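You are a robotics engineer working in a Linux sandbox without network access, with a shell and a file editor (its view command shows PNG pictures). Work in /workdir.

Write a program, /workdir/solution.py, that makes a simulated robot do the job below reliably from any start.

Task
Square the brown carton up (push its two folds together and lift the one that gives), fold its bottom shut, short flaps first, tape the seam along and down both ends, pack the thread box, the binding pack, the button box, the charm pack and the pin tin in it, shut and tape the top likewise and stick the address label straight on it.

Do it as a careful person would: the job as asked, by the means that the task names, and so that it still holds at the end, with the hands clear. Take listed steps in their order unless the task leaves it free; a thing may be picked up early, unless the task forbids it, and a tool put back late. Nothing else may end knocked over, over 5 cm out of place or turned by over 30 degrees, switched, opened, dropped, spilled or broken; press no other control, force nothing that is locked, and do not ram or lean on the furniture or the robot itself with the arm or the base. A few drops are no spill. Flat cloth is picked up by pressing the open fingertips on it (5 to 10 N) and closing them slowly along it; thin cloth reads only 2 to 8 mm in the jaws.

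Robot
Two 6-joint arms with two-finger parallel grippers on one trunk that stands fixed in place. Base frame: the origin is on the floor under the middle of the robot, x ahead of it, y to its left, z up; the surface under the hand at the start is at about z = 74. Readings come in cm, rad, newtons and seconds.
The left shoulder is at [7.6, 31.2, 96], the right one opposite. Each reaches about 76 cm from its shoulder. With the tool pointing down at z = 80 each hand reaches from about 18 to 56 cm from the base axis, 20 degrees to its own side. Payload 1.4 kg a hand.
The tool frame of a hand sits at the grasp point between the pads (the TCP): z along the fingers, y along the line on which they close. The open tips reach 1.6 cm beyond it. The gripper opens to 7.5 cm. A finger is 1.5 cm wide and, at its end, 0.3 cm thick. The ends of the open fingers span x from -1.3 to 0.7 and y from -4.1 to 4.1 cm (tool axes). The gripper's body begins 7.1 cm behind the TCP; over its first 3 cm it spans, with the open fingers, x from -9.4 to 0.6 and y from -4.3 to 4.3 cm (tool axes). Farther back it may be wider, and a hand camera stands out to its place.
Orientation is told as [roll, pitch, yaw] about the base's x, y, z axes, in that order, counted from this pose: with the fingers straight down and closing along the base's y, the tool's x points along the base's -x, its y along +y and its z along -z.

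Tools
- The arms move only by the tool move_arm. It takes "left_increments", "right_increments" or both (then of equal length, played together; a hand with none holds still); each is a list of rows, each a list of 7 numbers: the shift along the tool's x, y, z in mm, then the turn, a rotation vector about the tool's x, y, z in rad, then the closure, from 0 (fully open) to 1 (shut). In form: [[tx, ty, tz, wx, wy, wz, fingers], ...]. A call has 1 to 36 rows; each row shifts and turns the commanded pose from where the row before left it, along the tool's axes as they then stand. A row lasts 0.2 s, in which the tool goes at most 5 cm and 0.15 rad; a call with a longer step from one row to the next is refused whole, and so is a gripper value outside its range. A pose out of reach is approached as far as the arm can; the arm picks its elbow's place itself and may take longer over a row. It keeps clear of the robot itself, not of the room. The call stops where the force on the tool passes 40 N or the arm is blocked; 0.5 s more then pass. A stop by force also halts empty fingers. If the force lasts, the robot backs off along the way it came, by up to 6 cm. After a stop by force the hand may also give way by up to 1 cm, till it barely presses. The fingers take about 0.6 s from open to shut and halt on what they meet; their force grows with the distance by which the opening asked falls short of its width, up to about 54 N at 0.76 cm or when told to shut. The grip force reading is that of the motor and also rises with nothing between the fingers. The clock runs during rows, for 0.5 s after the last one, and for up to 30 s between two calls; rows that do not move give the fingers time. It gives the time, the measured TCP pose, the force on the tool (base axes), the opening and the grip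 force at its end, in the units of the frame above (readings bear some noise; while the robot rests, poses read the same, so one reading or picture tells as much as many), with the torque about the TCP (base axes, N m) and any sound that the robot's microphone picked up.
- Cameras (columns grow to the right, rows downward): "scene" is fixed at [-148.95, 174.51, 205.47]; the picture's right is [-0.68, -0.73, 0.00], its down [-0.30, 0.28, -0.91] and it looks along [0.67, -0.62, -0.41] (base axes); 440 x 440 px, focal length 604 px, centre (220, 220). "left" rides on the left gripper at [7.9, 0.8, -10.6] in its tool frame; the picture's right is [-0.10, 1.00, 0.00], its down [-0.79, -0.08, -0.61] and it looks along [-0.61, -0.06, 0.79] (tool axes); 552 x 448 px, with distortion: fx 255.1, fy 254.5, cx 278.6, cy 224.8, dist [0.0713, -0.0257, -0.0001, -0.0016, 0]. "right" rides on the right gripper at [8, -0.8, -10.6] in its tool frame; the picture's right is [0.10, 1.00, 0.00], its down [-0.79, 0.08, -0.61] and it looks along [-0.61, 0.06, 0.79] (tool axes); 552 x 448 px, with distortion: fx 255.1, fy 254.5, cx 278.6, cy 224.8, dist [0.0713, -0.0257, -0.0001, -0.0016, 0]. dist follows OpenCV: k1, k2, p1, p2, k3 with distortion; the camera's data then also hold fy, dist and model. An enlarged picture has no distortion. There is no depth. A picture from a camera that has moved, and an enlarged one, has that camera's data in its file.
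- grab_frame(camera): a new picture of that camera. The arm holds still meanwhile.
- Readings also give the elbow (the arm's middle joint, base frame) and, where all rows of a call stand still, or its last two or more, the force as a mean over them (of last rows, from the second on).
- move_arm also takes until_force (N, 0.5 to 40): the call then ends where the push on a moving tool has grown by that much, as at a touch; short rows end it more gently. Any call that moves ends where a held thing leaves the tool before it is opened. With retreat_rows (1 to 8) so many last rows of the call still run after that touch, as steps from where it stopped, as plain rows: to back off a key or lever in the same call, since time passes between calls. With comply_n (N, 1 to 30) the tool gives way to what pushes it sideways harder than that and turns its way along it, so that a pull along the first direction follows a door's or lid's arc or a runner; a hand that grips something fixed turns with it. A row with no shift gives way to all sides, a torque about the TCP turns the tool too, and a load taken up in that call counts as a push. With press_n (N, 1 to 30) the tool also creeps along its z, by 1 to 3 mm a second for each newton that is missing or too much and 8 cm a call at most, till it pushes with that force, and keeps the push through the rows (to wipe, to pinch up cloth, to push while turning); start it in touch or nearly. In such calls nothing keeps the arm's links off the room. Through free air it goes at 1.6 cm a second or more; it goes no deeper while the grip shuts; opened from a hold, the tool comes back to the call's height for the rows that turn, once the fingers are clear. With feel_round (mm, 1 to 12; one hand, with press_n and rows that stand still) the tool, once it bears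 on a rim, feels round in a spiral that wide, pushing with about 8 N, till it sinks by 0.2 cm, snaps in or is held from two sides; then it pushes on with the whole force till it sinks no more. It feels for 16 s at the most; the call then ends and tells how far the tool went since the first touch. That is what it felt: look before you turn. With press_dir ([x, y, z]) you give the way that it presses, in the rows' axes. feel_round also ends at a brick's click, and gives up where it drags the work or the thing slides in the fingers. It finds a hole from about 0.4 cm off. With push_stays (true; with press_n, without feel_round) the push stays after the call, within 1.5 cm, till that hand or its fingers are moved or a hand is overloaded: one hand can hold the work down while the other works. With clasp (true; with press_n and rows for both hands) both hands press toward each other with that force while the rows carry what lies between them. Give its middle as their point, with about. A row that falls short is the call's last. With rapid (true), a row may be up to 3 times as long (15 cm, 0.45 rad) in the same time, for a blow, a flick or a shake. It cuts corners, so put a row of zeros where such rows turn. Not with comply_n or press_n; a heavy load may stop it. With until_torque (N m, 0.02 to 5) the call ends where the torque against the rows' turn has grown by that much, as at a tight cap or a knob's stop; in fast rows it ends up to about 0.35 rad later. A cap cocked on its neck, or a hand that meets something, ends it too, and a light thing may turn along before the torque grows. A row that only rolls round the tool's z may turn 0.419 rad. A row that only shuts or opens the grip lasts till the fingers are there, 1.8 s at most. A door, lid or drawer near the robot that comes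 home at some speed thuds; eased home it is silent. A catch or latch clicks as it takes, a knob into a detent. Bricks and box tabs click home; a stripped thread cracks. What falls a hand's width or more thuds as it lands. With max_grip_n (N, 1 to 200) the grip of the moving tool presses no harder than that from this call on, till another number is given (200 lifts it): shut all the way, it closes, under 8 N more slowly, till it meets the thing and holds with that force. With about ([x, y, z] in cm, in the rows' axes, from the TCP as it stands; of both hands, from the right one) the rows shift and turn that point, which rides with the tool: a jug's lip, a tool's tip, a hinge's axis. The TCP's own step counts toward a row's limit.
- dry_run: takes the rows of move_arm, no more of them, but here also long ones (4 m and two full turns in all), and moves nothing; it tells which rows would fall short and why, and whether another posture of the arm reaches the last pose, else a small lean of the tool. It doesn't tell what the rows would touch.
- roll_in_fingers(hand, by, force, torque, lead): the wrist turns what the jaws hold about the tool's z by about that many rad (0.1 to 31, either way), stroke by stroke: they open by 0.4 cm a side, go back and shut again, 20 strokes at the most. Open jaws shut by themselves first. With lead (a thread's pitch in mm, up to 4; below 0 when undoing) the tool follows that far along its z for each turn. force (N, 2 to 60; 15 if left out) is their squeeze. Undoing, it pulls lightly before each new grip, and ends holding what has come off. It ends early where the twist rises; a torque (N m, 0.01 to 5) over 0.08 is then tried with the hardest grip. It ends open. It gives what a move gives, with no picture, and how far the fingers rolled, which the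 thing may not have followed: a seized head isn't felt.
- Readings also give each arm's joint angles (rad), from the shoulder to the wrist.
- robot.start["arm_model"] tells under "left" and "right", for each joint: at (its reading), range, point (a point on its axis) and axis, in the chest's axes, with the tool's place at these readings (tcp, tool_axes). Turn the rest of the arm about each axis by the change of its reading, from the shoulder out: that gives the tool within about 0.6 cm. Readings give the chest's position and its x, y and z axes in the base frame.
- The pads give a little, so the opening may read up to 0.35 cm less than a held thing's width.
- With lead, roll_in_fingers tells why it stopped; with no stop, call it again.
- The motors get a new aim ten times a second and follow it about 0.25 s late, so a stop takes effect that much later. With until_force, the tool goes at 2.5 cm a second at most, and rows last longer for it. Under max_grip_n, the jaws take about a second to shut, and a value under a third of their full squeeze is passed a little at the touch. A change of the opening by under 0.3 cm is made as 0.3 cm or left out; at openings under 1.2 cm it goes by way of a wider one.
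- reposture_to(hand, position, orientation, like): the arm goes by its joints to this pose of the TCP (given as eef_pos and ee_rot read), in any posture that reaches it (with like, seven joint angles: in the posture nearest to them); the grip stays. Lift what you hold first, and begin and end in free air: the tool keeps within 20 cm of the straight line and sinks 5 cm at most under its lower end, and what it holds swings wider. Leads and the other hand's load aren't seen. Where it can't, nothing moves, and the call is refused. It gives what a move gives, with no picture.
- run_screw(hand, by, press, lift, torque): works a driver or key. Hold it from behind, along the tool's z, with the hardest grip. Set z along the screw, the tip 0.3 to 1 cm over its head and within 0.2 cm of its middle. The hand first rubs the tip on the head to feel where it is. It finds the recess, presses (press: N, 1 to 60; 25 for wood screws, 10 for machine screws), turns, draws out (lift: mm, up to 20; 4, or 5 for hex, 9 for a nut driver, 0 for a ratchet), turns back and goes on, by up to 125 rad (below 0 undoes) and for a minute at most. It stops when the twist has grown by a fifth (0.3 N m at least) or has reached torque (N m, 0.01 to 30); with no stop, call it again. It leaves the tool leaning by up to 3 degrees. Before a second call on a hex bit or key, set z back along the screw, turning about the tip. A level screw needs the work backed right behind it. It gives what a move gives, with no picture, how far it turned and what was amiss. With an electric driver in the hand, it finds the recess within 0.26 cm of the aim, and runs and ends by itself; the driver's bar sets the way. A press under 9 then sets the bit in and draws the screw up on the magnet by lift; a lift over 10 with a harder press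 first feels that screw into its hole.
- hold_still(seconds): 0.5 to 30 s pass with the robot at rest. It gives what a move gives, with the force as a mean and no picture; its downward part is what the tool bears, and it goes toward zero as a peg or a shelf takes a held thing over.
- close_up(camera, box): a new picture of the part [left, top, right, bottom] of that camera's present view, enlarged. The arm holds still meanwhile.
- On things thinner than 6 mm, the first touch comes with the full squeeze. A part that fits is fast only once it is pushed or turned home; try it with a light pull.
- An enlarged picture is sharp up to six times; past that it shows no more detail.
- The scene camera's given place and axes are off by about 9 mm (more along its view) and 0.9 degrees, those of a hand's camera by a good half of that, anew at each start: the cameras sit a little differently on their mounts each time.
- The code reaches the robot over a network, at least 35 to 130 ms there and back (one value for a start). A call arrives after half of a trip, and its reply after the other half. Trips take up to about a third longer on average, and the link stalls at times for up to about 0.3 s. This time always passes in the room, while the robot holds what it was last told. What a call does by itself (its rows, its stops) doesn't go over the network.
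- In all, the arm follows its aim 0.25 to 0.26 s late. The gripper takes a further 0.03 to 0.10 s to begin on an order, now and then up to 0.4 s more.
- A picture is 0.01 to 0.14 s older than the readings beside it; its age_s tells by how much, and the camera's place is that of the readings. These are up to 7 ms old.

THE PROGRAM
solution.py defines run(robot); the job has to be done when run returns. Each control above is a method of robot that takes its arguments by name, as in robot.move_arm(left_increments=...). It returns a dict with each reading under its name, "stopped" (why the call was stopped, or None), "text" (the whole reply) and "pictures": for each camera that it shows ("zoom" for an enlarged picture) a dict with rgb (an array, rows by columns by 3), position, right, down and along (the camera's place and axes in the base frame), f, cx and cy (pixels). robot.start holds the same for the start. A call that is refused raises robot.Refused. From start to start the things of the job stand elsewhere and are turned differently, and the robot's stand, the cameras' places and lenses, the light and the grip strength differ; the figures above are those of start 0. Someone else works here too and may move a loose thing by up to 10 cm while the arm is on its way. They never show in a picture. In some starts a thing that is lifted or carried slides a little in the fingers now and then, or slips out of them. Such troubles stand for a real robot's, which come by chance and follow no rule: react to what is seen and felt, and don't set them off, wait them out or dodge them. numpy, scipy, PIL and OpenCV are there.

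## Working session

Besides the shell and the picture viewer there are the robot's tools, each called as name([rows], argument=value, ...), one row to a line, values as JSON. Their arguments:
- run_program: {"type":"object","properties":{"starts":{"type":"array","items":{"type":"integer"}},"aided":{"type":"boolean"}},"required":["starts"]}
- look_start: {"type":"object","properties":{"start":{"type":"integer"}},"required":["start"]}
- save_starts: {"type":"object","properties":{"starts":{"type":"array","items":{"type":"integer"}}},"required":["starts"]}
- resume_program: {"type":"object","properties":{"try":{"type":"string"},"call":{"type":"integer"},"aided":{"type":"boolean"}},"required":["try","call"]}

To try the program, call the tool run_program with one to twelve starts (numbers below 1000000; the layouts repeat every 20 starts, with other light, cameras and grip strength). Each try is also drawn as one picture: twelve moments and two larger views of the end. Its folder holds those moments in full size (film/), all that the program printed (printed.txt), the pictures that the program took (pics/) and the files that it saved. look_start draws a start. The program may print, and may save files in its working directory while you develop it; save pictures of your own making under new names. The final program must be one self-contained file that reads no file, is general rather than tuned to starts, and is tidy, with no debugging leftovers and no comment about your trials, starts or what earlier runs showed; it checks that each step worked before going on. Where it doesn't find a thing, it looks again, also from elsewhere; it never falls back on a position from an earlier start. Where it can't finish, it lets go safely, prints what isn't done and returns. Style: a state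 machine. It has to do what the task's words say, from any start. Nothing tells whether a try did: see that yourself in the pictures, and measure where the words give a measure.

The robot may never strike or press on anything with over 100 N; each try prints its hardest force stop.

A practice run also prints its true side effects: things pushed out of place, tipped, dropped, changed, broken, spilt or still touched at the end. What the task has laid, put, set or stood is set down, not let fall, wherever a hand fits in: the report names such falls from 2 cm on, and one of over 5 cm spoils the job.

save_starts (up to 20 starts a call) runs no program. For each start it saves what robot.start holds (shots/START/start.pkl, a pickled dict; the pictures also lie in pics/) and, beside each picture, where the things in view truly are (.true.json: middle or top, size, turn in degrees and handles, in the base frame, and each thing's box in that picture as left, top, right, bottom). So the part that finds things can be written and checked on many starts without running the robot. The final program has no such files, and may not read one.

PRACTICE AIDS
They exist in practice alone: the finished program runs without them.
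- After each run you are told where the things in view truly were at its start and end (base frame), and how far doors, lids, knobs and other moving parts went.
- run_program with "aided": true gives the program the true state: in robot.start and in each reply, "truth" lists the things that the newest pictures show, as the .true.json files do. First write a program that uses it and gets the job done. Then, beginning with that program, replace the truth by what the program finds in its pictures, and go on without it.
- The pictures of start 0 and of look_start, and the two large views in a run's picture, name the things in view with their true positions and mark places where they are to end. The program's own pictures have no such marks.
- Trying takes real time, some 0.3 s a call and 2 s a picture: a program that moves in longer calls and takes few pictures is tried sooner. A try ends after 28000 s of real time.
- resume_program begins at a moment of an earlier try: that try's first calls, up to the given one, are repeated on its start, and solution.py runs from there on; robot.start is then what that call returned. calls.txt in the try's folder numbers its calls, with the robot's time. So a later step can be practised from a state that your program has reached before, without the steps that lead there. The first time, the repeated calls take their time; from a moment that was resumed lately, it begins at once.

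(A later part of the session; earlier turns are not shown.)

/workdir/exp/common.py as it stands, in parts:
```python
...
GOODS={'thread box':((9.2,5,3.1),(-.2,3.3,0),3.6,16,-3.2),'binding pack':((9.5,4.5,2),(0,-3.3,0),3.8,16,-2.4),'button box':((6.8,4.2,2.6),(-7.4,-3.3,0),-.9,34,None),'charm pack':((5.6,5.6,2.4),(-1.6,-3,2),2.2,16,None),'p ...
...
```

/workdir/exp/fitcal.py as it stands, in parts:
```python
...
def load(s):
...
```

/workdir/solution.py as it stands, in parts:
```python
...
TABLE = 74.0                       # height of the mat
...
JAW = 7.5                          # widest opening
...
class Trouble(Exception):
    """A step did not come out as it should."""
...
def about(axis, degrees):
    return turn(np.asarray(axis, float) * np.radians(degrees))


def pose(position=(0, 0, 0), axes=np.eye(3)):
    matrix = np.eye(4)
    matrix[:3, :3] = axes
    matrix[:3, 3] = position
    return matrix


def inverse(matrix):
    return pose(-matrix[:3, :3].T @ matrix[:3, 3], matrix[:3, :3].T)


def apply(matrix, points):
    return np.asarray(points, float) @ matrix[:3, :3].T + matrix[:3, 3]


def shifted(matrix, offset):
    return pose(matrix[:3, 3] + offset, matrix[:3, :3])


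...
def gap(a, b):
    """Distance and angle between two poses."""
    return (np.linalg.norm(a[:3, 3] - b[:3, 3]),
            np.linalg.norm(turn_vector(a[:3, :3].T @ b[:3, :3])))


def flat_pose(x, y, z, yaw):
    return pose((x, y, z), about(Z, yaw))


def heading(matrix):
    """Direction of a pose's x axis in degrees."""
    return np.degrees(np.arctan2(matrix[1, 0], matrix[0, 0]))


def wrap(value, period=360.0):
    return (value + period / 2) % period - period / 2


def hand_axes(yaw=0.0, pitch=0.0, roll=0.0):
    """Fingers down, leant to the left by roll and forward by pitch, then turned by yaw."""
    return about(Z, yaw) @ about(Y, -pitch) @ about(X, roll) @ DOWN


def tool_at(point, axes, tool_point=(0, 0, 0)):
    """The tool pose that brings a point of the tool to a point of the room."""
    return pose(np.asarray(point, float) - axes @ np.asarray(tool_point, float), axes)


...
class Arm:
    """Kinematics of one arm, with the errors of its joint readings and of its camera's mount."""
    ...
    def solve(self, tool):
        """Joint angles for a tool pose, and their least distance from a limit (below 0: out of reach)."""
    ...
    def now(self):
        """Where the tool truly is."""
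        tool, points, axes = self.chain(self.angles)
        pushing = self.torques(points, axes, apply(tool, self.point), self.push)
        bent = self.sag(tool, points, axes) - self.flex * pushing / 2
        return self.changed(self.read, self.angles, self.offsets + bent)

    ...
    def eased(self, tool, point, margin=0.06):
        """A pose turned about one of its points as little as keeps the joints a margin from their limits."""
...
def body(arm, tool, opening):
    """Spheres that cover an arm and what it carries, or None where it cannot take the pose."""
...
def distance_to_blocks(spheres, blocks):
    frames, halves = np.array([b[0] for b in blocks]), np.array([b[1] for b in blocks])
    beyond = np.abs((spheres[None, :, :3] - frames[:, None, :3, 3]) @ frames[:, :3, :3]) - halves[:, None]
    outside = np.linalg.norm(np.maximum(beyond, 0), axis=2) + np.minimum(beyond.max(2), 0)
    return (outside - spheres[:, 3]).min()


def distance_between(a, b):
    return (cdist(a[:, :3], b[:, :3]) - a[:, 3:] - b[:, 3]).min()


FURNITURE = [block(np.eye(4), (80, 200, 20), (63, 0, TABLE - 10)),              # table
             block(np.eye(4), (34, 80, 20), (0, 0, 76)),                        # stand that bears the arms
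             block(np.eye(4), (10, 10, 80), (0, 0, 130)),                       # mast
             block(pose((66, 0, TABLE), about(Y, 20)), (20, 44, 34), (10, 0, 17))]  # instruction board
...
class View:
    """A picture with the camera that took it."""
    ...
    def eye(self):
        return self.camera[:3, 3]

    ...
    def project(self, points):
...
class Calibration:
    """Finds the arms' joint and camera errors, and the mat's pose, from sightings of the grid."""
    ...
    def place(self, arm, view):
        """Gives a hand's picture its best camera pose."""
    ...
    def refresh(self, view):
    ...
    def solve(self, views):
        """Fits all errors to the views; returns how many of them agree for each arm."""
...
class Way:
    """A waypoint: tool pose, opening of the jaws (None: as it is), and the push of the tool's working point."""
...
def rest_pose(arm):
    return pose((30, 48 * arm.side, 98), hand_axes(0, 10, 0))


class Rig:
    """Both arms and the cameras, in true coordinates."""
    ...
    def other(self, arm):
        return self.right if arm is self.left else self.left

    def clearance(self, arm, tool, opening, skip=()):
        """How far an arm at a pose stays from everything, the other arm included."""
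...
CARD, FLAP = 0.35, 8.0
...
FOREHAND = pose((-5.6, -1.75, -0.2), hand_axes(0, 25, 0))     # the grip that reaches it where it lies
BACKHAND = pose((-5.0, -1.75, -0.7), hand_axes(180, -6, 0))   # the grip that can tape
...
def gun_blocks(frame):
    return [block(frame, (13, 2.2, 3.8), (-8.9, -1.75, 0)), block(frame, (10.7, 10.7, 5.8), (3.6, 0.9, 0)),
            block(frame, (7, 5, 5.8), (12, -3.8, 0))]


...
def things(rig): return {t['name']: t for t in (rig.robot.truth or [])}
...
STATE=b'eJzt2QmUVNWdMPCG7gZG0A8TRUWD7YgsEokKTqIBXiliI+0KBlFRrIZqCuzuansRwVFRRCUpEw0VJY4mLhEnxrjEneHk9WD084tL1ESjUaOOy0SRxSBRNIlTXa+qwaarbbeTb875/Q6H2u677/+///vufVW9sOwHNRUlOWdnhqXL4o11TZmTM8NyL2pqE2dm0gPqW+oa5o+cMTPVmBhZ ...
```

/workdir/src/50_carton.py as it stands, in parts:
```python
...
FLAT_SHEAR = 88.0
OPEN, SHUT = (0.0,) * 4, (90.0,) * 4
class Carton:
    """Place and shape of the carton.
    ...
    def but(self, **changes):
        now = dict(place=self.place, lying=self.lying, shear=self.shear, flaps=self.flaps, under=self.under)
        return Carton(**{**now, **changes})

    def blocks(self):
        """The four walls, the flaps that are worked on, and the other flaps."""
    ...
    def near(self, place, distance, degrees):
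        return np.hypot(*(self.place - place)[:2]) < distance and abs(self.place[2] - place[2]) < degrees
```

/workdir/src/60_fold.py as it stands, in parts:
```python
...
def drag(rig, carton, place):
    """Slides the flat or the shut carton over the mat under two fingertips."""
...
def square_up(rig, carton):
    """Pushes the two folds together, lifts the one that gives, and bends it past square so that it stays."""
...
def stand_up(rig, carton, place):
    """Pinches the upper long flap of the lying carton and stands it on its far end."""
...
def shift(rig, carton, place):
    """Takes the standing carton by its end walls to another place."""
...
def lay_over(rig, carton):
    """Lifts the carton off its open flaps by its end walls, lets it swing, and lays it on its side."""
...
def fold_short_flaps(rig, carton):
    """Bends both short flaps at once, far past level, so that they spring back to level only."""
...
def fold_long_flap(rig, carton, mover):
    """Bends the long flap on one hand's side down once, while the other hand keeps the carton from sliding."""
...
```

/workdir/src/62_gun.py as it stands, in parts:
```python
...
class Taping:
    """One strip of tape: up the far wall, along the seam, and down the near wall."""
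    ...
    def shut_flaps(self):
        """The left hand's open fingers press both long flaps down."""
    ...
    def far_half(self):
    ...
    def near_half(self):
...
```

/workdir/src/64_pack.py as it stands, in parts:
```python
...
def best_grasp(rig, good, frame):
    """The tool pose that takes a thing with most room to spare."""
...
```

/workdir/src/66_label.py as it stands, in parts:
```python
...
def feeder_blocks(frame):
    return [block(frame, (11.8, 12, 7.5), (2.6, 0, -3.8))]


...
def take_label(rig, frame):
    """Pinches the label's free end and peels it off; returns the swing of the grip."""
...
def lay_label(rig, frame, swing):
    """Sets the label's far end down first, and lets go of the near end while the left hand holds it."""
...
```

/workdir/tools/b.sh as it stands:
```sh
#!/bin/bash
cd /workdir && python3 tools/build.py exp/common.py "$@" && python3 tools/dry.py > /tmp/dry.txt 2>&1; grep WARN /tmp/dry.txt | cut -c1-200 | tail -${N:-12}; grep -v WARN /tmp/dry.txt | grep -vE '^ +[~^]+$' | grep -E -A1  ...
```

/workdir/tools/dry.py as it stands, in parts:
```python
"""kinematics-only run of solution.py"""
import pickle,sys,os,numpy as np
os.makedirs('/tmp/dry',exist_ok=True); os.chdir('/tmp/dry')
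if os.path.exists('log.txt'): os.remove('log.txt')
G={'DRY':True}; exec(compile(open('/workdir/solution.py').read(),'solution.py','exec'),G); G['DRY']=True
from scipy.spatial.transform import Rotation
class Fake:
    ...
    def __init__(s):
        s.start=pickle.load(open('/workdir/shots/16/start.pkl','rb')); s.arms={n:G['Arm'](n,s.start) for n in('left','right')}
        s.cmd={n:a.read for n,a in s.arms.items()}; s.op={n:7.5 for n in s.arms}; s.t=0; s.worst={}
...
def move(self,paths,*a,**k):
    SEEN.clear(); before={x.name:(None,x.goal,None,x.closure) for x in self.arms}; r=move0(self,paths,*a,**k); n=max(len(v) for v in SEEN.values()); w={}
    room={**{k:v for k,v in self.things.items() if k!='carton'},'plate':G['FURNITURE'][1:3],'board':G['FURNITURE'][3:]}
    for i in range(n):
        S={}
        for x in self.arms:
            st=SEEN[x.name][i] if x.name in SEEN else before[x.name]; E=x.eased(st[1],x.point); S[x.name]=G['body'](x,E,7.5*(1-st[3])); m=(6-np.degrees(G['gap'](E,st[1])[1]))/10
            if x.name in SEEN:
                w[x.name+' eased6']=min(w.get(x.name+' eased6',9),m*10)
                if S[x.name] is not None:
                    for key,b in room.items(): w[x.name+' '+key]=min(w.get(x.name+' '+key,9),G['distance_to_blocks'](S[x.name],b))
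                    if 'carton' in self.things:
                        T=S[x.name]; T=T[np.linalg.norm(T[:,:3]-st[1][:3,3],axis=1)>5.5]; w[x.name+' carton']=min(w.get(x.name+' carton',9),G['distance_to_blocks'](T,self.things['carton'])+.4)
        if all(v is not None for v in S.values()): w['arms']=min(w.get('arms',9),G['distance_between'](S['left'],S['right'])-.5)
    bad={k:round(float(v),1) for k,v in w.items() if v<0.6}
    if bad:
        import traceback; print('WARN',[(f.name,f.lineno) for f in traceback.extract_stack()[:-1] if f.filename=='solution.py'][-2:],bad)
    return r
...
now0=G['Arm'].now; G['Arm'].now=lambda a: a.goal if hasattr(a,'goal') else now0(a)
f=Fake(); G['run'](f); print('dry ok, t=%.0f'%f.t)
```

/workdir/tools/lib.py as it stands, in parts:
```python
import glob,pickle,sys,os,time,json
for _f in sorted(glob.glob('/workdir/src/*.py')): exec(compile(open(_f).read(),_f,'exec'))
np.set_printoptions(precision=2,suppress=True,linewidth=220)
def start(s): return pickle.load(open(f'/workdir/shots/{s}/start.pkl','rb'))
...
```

```bash
cd /workdir && cat > src/55_sight.py <<'EOF'


# ---------------------------------------------------------------- finding things

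def outline_points(blocks, spacing):
    """Points along the blocks' edges, and the edges' directions."""
    points, directions = [], []
    for frame, half in blocks:
        for axis in np.nonzero(half > CARD)[0]:
            count = max(2, int(2 * half[axis] / spacing))
            steps = np.outer((np.arange(count) + 0.5) / count * 2 - 1, np.eye(3)[axis])
            for signs in product((-1, 1), repeat=2):
                points.append(apply(frame, (steps + np.insert(signs, axis, 0)) * half))
                directions.append(np.tile(frame[:3, axis], (count, 1)))
    return np.vstack(points), np.vstack(directions)
EOF
cat > src/90_job.py <<'EOF'


# ---------------------------------------------------------------- the job

SURVEY = ((33, 28, 96, 0, 0, 0), (38, 16, 92, -45, 5, 10), (46, 22, 93, -70, 15, -10), (45, 36, 89, -10, 5, -20),
          (36, 42, 88, 50, 15, 10), (30, 32, 90, 60, 25, -20), (32, 20, 95, 10, 0, -10))  # of the left hand: place, lean
PARTS = ("square the carton", "shut and tape its bottom", "pack it", "shut and tape its top", "stick the label on",
         "put the gun back")
SQUARING, BOTTOM, PACKING, TOP, LABELLING, TIDYING, FINISHED = range(7)


class Job:
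    """The state machine. Each state is a method that does one step and returns the next state."""

    def __init__(self, robot):
        self.rig = Rig(robot)
        self.part = SQUARING
        self.carton = self.gun = self.gun_home = self.label = None
        self.goods = {}                # where those lie that are still to be packed
        self.visits = Counter()

    def run(self):
        state = self.survey
        while state is not None:
            key = self.part, len(self.goods), state.__name__
            self.visits[key] += 1
            note("STATE", *key, self.visits[key])
            if self.visits[key] > (30 if state == self.inspect else 4):
                return self.give_up()
            try:
                state = state()
            except Trouble as trouble:
                print("Trouble in %s: %s." % (state.__name__, trouble))
                return self.give_up()

    def give_up(self):
        print("Not done:", "; ".join(PARTS[self.part:]))

    # ------------------------------------------------------------ looking

    def expect(self, carton):
        self.carton = carton
        self.rig.things["carton"] = carton.blocks()

    def look_at(self, arm, point, distance, swing=0.0):
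        """A picture from above a point."""
        offset = point - arm.base
        yaw = np.degrees(np.arctan2(offset[1], offset[0])) + swing
        for pitch in (10, 25, 40):
            tool = tool_at(point, hand_axes(yaw, pitch, 0), (0, 0, distance))
            if arm.solve(tool)[1] > 0.12 and self.rig.clearance(arm, tool, JAW) > 1.5:
                break
        self.rig.go({arm: Way(tool, JAW)})
        return self.rig.look(arm)

    def find_gun(self):
        view = self.look_at(self.rig.right, self.gun[:3, 3], 15)
        self.gun = find_gun([view], self.gun)
        self.rig.things["gun"] = gun_blocks(self.gun)

    def note_good(self, good, frame):
        self.goods[good.name] = frame
        self.rig.things[good.name] = good.blocks(frame)

    # ------------------------------------------------------------ states

    def survey(self):
        rig, views = self.rig, []
        for x, y, z, yaw, pitch, roll in SURVEY:
            rig.move({arm: pose((x, y if arm.side > 0 else -8 - y, z), hand_axes(yaw * arm.side, pitch, roll * arm.side))
                      for arm in rig.arms}, speed=22, spin=40)
            views += [rig.look(arm) for arm in rig.arms]
        counts = rig.calibration.solve(views)
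        note("cal", counts, rig.calibration.mat)
        for view in views:
            rig.calibration.refresh(view)
        for arm in rig.arms:
            arm.goal = arm.now()
        self.expect(find_carton(views, Carton(FLAT_PLACE, True, FLAT_SHEAR)))
        self.gun = self.gun_home = find_gun(views, None)
        self.label = find_label(views, None)
        rig.things.update(gun=gun_blocks(self.gun), feeder=feeder_blocks(self.label))
        for good in GOODS:
            self.note_good(good, find_good(views, good, None))
        return self.park_gun

    def park_gun(self):
        self.find_gun()
        take_gun(self.rig, self.gun, FOREHAND)
        lay_gun(self.rig, GUN_PARK, FOREHAND)
        self.gun = GUN_PARK
        return self.inspect

    def inspect(self):
        """Looks at the carton and picks the step that it needs next."""
        rig, carton = self.rig, self.carton
        height = TABLE + (32 if carton.depth > 10 and not carton.lying else 27)
        rig.go({arm: Way(pose((33, carton.place[1] + 15.5 * arm.side, height), hand_axes(-52 * arm.side, 25, 0)), JAW)
                for arm in rig.arms})
        self.expect(find_carton([rig.look(arm) for arm in rig.arms], carton))
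        carton = self.carton
        if carton.lying:
            if self.part == SQUARING and carton.shear > 60 and not carton.near(FLAT_PLACE, 1.5, 4):
                return self.align
            if carton.shear > 12 and self.part <= BOTTOM:
                return self.square
            self.part = max(self.part, BOTTOM)
            return self.stand
        if self.part == PACKING:
            if carton.depth > 10:
                return self.turn_over
            return self.pack if carton.near(PACKING_PLACE, 1.3, 5) else self.move_carton
        if self.part == LABELLING:
            return self.stick_label if carton.near(LABEL_PLACE, 2.5, 8) else self.align
        if self.part == TIDYING:
            return self.return_gun
        if not carton.near(TAPING_PLACE, 3.5, 9):
            return self.move_carton
        if min(carton.flaps[:2]) < 79 and max(carton.flaps[2:]) < 15:
            return self.fold_short
        if min(carton.flaps[2:]) < 38:
            return self.fold_long
        return self.tape if carton.near(TAPING_PLACE, 1.5, 6) else self.move_carton

    def align(self):
        self.expect(drag(self.rig, self.carton, FLAT_PLACE if self.carton.lying else LABEL_PLACE))
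        return self.inspect

    def square(self):
        self.expect(square_up(self.rig, self.carton))
        return self.inspect

    def stand(self):
        self.expect(stand_up(self.rig, self.carton, PACKING_PLACE if self.part == PACKING else TAPING_PLACE))
        return self.inspect

    def move_carton(self):
        self.expect(shift(self.rig, self.carton, PACKING_PLACE if self.part == PACKING else TAPING_PLACE))
        return self.inspect

    def fold_short(self):
        self.expect(fold_short_flaps(self.rig, self.carton))
        return self.inspect

    def fold_long(self):
        for arm, flap in zip(self.rig.arms, (3, 2)):
            if self.carton.flaps[flap] < 38:
                self.expect(fold_long_flap(self.rig, self.carton, arm))
        return self.inspect

    def tape(self):
        rig = self.rig
        self.find_gun()
        take_gun(rig, self.gun, BACKHAND)
        taping = Taping(rig, self.carton)
        taping.shut_flaps()
        self.expect(self.carton.but(flaps=SHUT))
        taping.far_half()
        taping.near_half()
        taping.cut()
        rig.go({rig.left: rest_pose(rig.left)})
        lay_gun(rig, GUN_PARK, BACKHAND)
        self.gun = GUN_PARK
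        self.part += 1
        return self.inspect

    def turn_over(self):
        self.expect(lay_over(self.rig, self.carton))
        return self.inspect

    def pack(self):
        rig, hand = self.rig, self.rig.left
        good = next(good for good in GOODS if good.name in self.goods)
        rig.go({rig.right: rest_pose(rig.right)})
        for _ in range(3):
            known = self.goods[good.name]
            rig.go({hand: Way(shifted(best_grasp(rig, good, known), 7 * Z), JAW)})
            self.note_good(good, find_good([rig.look(hand)], good, known))
            if gap(known, self.goods[good.name])[0] < 1.5:
                break
        tool = best_grasp(rig, good, self.goods[good.name])
        rig.go({hand: Way(shifted(tool, 5 * Z), JAW)})
        take_good(rig, good, tool)
        put_good(rig, good, self.carton)
        del self.goods[good.name]
        if self.goods:
            return self.pack
        self.part = TOP
        return self.inspect

    def stick_label(self):
        rig = self.rig
        rig.go({rig.left: rest_pose(rig.left)})
        self.label = find_label([self.look_at(rig.right, self.label[:3, 3], 13)], self.label)
        swing = take_label(rig, self.label)
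        self.label = self.carton.frame @ LABEL_ON_CARTON
        lay_label(rig, self.label, swing)
        press_label(rig, self.label)
        self.part = TIDYING
        return self.inspect

    def return_gun(self):
        self.find_gun()
        take_gun(self.rig, self.gun, FOREHAND)
        lay_gun(self.rig, self.gun_home, FOREHAND)
        self.rig.go({arm: Way(rest_pose(arm), JAW) for arm in self.rig.arms})
        self.part = FINISHED
        return None


def run(robot):
    Job(robot).run()
EOF
cat > exp/dev.py <<'EOF'


# ======== dev helpers
import builtins, pickle, os, time
np.set_printoptions(precision=2, suppress=True, linewidth=220)
DRY = globals().get('DRY', False); DEV = {'shot': 0, 'truth': {}, 'rig': None}
def fmt(a):
    if isinstance(a, (float, np.floating)): return '%.2f' % a
    if isinstance(a, (tuple, list, np.ndarray)) and np.ndim(a) == 1 and len(a) and not isinstance(a[0], str): return '(' + ' '.join('%.4g' % round(float(x), 2) for x in a) + ')'
    return str(a)
def note(*a):
    r = DEV['rig'] and DEV['rig'].robot
    with open('log.txt', 'a') as f: builtins.print(*(['%d' % r.n] if r else []), *map(fmt, a), file=f)
def print(*a): note('PRINT', *a); builtins.print(*a)
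class Spy:
    def __init__(s, robot): s._r = robot; s.start = robot.start; s.Refused = robot.Refused; s.n = 0; s.last = robot.start
    def __getattr__(s, name):
        f = getattr(s._r, name)
        def call(**k):
            r = f(**k); s.n += 1
            if r.get('truth') and r.get('pictures'): s.truth = {t['name']: t for t in r['truth']}; DEV['truth'].update(s.truth)
            if 'time_s' in r: s.last = r
            for line in r['text'].split('\n'):
                if line != 'heard: rip' and any(w in line for w in ('sound', 'heard', 'short', 'stopped', 'left the', 'slid', 'reach')): note('   !', line[:250])
            return r
        return call
_rig_init = Rig.__init__
def rig_init(self, robot):
    _rig_init(self, Spy(robot)); DEV['rig'] = self; DEV['scene'] = robot.start['pictures']['scene']
    DEV['truth'].update({t['name']: t for t in robot.start.get('truth') or []})
Rig.__init__ = rig_init
_look = Rig.look
def look(self, arm):
    if DRY: return None
    self.robot.truth = {}; v = _look(self, arm); v.truth = self.robot.truth; v.call = self.robot.n; v.tool = arm.now(); return v
Rig.look = look
def keep(kind, views, **more):
    if DRY: return
    os.makedirs('k', exist_ok=True); out = []
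    for v in views:
        d = {k: x for k, x in v.__dict__.items() if k not in ('arm', 'rgb') and not k.startswith('_') and k not in ('tones', 'features', 'hidden')}; d['side'] = v.arm.side; d['png'] = cv2.imencode('.png', v.rgb)[1]; out.append(d)
    pickle.dump(dict(views=out, **more), open('k/%03d_%s.pkl' % (DEV['rig'].robot.n, kind), 'wb'))
def shot(tag, centre=(42, -9, 84), size=24):
    if DRY: return
    v = View(DEV['scene']); c = np.array(centre, float); uv = v.project(c); h = min(220, max(37, v.focal[0] * size / np.linalg.norm(c - v.eye))); uv = np.clip(uv, h, 440 - h)
    r = DEV['rig'].robot.close_up(camera='scene', box=[int(uv[0] - h), int(uv[1] - h), int(uv[0] + h), int(uv[1] + h)])
    os.makedirs('s', exist_ok=True); cv2.imwrite('s/%03d_%s.png' % (DEV['rig'].robot.n, tag), r['pictures']['zoom']['rgb'][..., ::-1])
def seen(views):
    T = {}
    for v in views: T.update(getattr(v, 'truth', None) or {})
    return T
def true_carton(T, guess):
    """(Carton, residual) that fits the truth's plates, in the symmetry nearest to the guess"""
    P = {n[13:] or 'front wall': t for n, t in T.items() if n.startswith('brown carton') and 'inside' not in n}
    if len(P) < 3: return None, 99
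    best = None; wall = next((t['now'] if 'back' not in n else 180 - t['now'] for n, t in P.items() if n.endswith('wall') and 'now' in t), 90 - abs(guess.shear))
    for names, sign in ((('left', 'right', 'front', 'back'), 1), (('right', 'left', 'back', 'front'), 1), (('right', 'left', 'front', 'back'), -1), (('left', 'right', 'back', 'front'), -1)):
        ends = ('bottom', 'top')[::sign]; fl = [[P.get('%s %s flap' % (n, e), {}).get('now', g) for n, g in zip(names, gs)] for e, gs in zip(ends, (guess.flaps, guess.under))]
        keys = ['%s wall' % n for n in names] + ['%s %s flap' % (n, e) for e in ends for n in names]; idx = [i for i, k in enumerate(keys) if k in P]; C = np.array([P[keys[i]]['centre'] for i in idx])
        for lying in (guess.lying, not guess.lying):
            make = lambda p: Carton(p, lying, sign * (90 - wall), *fl)
            B = np.array([b[0][:3, 3] for b in make((0, 0, 0)).blocks()])[idx]; b, c = B - B.mean(0), C - C.mean(0)
            a = np.degrees(np.arctan2(np.sum(b[:, 0] * c[:, 1] - b[:, 1] * c[:, 0]), np.sum(b[:, :2] * c[:, :2]))); t = C.mean(0) - about(Z, a) @ B.mean(0)
            res = np.abs(B @ about(Z, a).T + (t[0], t[1], 0) - C).max(); a = guess.place[2] + wrap(a - guess.place[2])
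            cost = res + abs(a - guess.place[2]) / 100 + np.abs(np.array(fl[1]) - guess.under).max() / 100
            if best is None or cost < best[0]: best = (cost, make((t[0], t[1], a)), res)
    return best[1], best[2]
def tell(c): return '%s %s sh %.0f fl %s un %s' % ('lying' if c.lying else 'stands', fmt(c.place), c.shear, fmt(c.flaps.round()), fmt(c.under.round()))
def true_flat(t, guess, turns=1, offset=0):
    a = t['yaw'] + offset
    if guess is not None: a = heading(guess) + wrap(a - heading(guess), 360 / turns)
    return flat_pose(*t['centre'], a)
_travel = Rig.travel
def travel_dev(self, arm, way, speed):
    t0 = time.process_time(); ok = _travel(self, arm, way, speed); dt = time.process_time() - t0
    if not ok:
        def parts(tool):
            tool = arm.eased(tool, way.point); S = body(arm, tool, arm.opening)
            if S is None: return 'unreachable'
            o = self.other(arm); B = body(o, o.eased(o.goal, o.point), o.opening)
            D = {k: round(float(distance_to_blocks(S, b)), 1) for k, b in {**self.things, 'room': FURNITURE}.items()}
            return {k: d for k, d in D.items() if d < 3}, B is not None and round(float(distance_between(S, B)), 1)
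        note('   no way', arm.name, '%.1fs' % dt, 'from', parts(arm.goal), 'to', parts(way.tool))
    return ok
Rig.travel = travel_dev
def checkpoint(job):
    if DRY: return
    rig = job.rig; st = dict(arms=[a.__dict__ for a in rig.arms], things=rig.things, mat=rig.calibration.mat, scene=DEV['scene'] | {'rgb': np.zeros((440, 440, 3), np.uint8)}, n=rig.robot.n, truth=DEV['truth'],
        job={k: (v.__dict__ if isinstance(v, Carton) else v) for k, v in job.__dict__.items() if k != 'rig'})
    os.makedirs('cp', exist_ok=True); pickle.dump(st, open('cp/%d.pkl' % rig.robot.n, 'wb'))
def resume(robot):
    import base64, zlib
    st = pickle.loads(zlib.decompress(base64.b64decode(STATE))); rig = Rig.__new__(Rig); rig.robot = Spy(robot); rig.robot.n = st['n']; DEV.update(truth=st['truth'], rig=rig, scene=st['scene'])
    rig.left, rig.right = rig.arms = Arm.__new__(Arm), Arm.__new__(Arm)
    for a, d in zip(rig.arms, st['arms']): a.__dict__.update(d)
    rig.calibration = Calibration(rig.arms); rig.calibration.mat = st['mat']; rig.calibration.settled = True; rig.things = st['things']; rig.random = np.random.default_rng(0)
    if DRY: robot.cmd = {a.name: a.command for a in rig.arms}; robot.op = {a.name: a.opening for a in rig.arms}
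    job = Job.__new__(Job); job.__dict__.update(st['job']); job.rig = rig; job.carton = Carton.__new__(Carton); job.carton.__dict__.update(st['job']['carton']); return job
def wrap_state(name):
    f = getattr(Job, name)
    def state(self):
        if name != 'survey': checkpoint(self)
        return f(self)
    state.__name__ = name; setattr(Job, name, state)
for _n in STATES: wrap_state(_n)
EOF
sed -i 's/^DRY = globals.*/STATES = "park_gun inspect align square stand move_carton fold_short fold_long tape turn_over pack stick_label return_gun".split()\n&/' exp/dev.py
cat > exp/truth.py <<'EOF'
def find_carton(views, expected):
    if DRY: return expected.but(place=DEV.get('place', expected.place)) if len(views) > 2 else expected
    c, res = true_carton(seen(views), expected)
    if res > 1: shot('odd'); c, res = true_carton({**seen(views), **DEV['rig'].robot.truth}, expected)
    keep('carton', views, guess=expected.__dict__, true=c.__dict__, res=res); note('carton', tell(c), 'res', res, 'off', c.place - expected.place)
    if res > 2: raise Trouble('carton odd')
    return c.but(under=expected.under)
def find_flat(kind, name, views, expected, turns, offset):
    t = (None if DRY else seen(views).get(name))
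    if t is None: note('unseen', name); t = DEV['truth'][name]
    if DRY and expected is not None: return expected
    f = true_flat(t, expected, turns, offset); keep(kind, views if len(views) < 5 else [], guess=expected, true=f, name=name)
    note(name, f[:3, 3], heading(f), 'tilt', t['tilt'], *(() if expected is None else ('off', f[:3, 3] - expected[:3, 3], wrap(heading(f) - heading(expected))))); return f
def find_gun(views, expected): return find_flat('gun', 'red tape gun', views, expected, 1, 0)
def find_label(views, expected): return find_flat('label', 'address label', views, expected, 1, 90)
def find_good(views, good, expected): return find_flat('good', good.name, views, expected, good.turns, 0)
def spy_on(tag, arm, name, own):
    """look and log where a held thing is in the hand"""
    if DRY: return
    v = DEV['rig'].look(arm); t = v.truth.get(name); keep(tag, [v], name=name, own=own)
    if t: F = arm.now() @ own; note('   held', tag, name, 'off', F[:3, :3].T @ (np.array(t['centre']) - F[:3, 3]), 'tilt', t['tilt'], 'yaw', wrap(t['yaw'] - heading(F), 90), arm.opening)
_take_good = take_good
def take_good(rig, good, tool): _take_good(rig, good, tool); spy_on('lifted', rig.left, good.name, inverse(good.grip()))
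_put_good = put_good
def put_good(rig, good, carton):
    go0 = rig.go
    def go(*a, **k): go0(*a, **k); spy_on('entry', rig.left, good.name, inverse(good.grip()))
    rig.go = go
    try: _put_good(rig, good, carton)
    finally: del rig.go
    if DRY: return
    v = rig.look(rig.left); keep('inside', [v], carton=carton.__dict__, name=good.name); c, res = true_carton(v.truth, carton); K = (c if res < 1 else carton).frame
    note('   inside', *[g.name.split()[0] + fmt(np.r_[apply(inverse(K), t['centre']), wrap(t['yaw'] - heading(K), 180), t['tilt']].round(1)) for g in GOODS for t in [v.truth.get(g.name)] if t and t['centre'][1] < 4], 'moved', K[:3, 3] - carton.frame[:3, 3])
_take_gun = take_gun
def take_gun(rig, frame, grip): _take_gun(rig, frame, grip); spy_on('gunup', rig.right, 'red tape gun', inverse(grip))
_lay_gun = lay_gun
def lay_gun(rig, frame, grip):
    go0 = rig.go
    def go(*a, **k): go0(*a, **k); spy_on('gundown', rig.right, 'red tape gun', inverse(grip))
    rig.go = go
    try: _lay_gun(rig, frame, grip)
    finally: del rig.go
_press_label = press_label
def press_label(rig, frame):
    _press_label(rig, frame)
    if DRY: return
    shot('label', frame[:3, 3], 16); t = DEV['truth']['address label']; note('   label', apply(inverse(frame), t['centre']), wrap(t['yaw'] + 90 - heading(frame)), t['foot_top_z'])
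EOF
cat > tools/build.py <<'EOF'
import sys,glob,re,os,base64,zlib
src=''.join(open(f).read() for f in sorted(glob.glob('/workdir/src/*.py')))
extra=sys.argv[1:]
if extra: src+=''.join(open(f).read() for f in ['/workdir/exp/dev.py']+extra)
else: src=re.sub(r'(?m)^ *note\(.*\n','',src)
src=src.rstrip()+'\n'
if os.environ.get('CP'):
    run,n=os.environ['CP'].split(':'); f=glob.glob(f'/workdir/runs/{run}*/cp/{n}.pkl')[0]
    src+='\nSTATE=%r\n'%base64.b64encode(zlib.compress(open(f,'rb').read()))
compile(src,'solution.py','exec')
open('/workdir/solution.py','w').write(src)
EOF
sed -i 's#exp/common.py "$@"#"$@"#' tools/b.sh
python3 - <<'EOF'
p='/workdir/tools/dry.py'; s=open(p).read()
s=s.replace("s.start=pickle.load(open('/workdir/shots/16/start.pkl','rb'));","n=os.environ.get('S','16'); s.start=pickle.load(open(f'/workdir/shots/{n}/start.pkl','rb')); s.start['truth']=[t for k in('16',n) for f in glob.glob(f'/workdir/shots/{k}/pics/*.true.json') for t in json.load(open(f))['things']];")
s=s.replace("import pickle,sys,os,","import glob,json,pickle,sys,os,")
s=s.replace("f=Fake();","""G['Calibration'].solve=lambda s,v:[7,7]; G['Calibration'].refresh=lambda s,v:None
grip0=G['Rig'].grip
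def grip(self,o,**k):
    r=grip0(self,o,**k); import inspect; fr=inspect.stack()[1]
    if fr.function=='take_gun': self.right.opening=2.2
    if fr.function=='take_good': self.left.opening=fr.frame.f_locals['good'].size[1]
    return r
G['Rig'].grip=grip
f=Fake()
if 'true_carton' in G: G['DEV']['place']=G['true_carton']({t['name']:t for fn in glob.glob('/workdir/shots/%s/pics/*.true.json'%os.environ.get('S','16')) for t in json.load(open(fn))['things']},G['Carton'](G['FLAT_PLACE'],True,88))[0].place
""").replace("\n G['run'](f)","\nG['run'](f)")
open(p,'w').write(s)
EOF
sed -i "s/room={\*\*{k:v for k,v in self.things.items() if k!='carton'}/room={**{k:v for k,v in self.things.items() if k!='carton' and k not in sys._getframe(1).f_code.co_name.replace('label','feeder') and 'good' not in sys._getframe(1).f_code.co_name}/; s/if 'carton' in self.things:/if 'carton' in self.things and sys._getframe(1).f_code.co_name=='travel':/" tools/dry.py
N=40 tools/b.sh exp/truth.py; grep -E 'no way|PRINT|STATE' /tmp/dry/log.txt | cut -c1-200
```

```text
    Job(robot).run()
  File "solution.py", line 1404, in run
    state = state()
--
KeyError: 'red tape gun'
0 STATE 0 0 survey 1
```

```bash
cd /workdir && ls shots; python3 - <<'EOF'
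import json,glob
for d in sorted(glob.glob('/workdir/shots/*'),key=lambda s:int(s.split('/')[-1]))[:20]:
    N={t['name'] for f in glob.glob(d+'/pics/*.true.json') for t in json.load(open(f))['things']}
    print(d.split('/')[-1],[n for n in('red tape gun','address label','thread box','pin tin','brown carton') if n not in N],end='; ')
EOF
```

```text
0
1
10
11
12
13
14
15
16
17
18
19
2
3
4
5
6
7
8
9
0 ['brown carton']; 1 ['red tape gun']; 2 ['red tape gun']; 3 ['red tape gun']; 4 ['red tape gun']; 5 ['red tape gun']; 6 ['red tape gun']; 7 ['brown carton']; 8 ['red tape gun']; 9 []; 10 ['red tape gun', 'brown carton']; 11 ['red tape gun']; 12 ['red tape gun', 'brown carton']; 13 []; 14 ['red tape gun', 'brown carton']; 15 ['red tape gun', 'brown carton']; 16 ['red tape gun']; 17 ['red tape gun', 'brown carton']; 18 ['red tape gun', 'brown carton']; 19 ['red tape gun']; 
```

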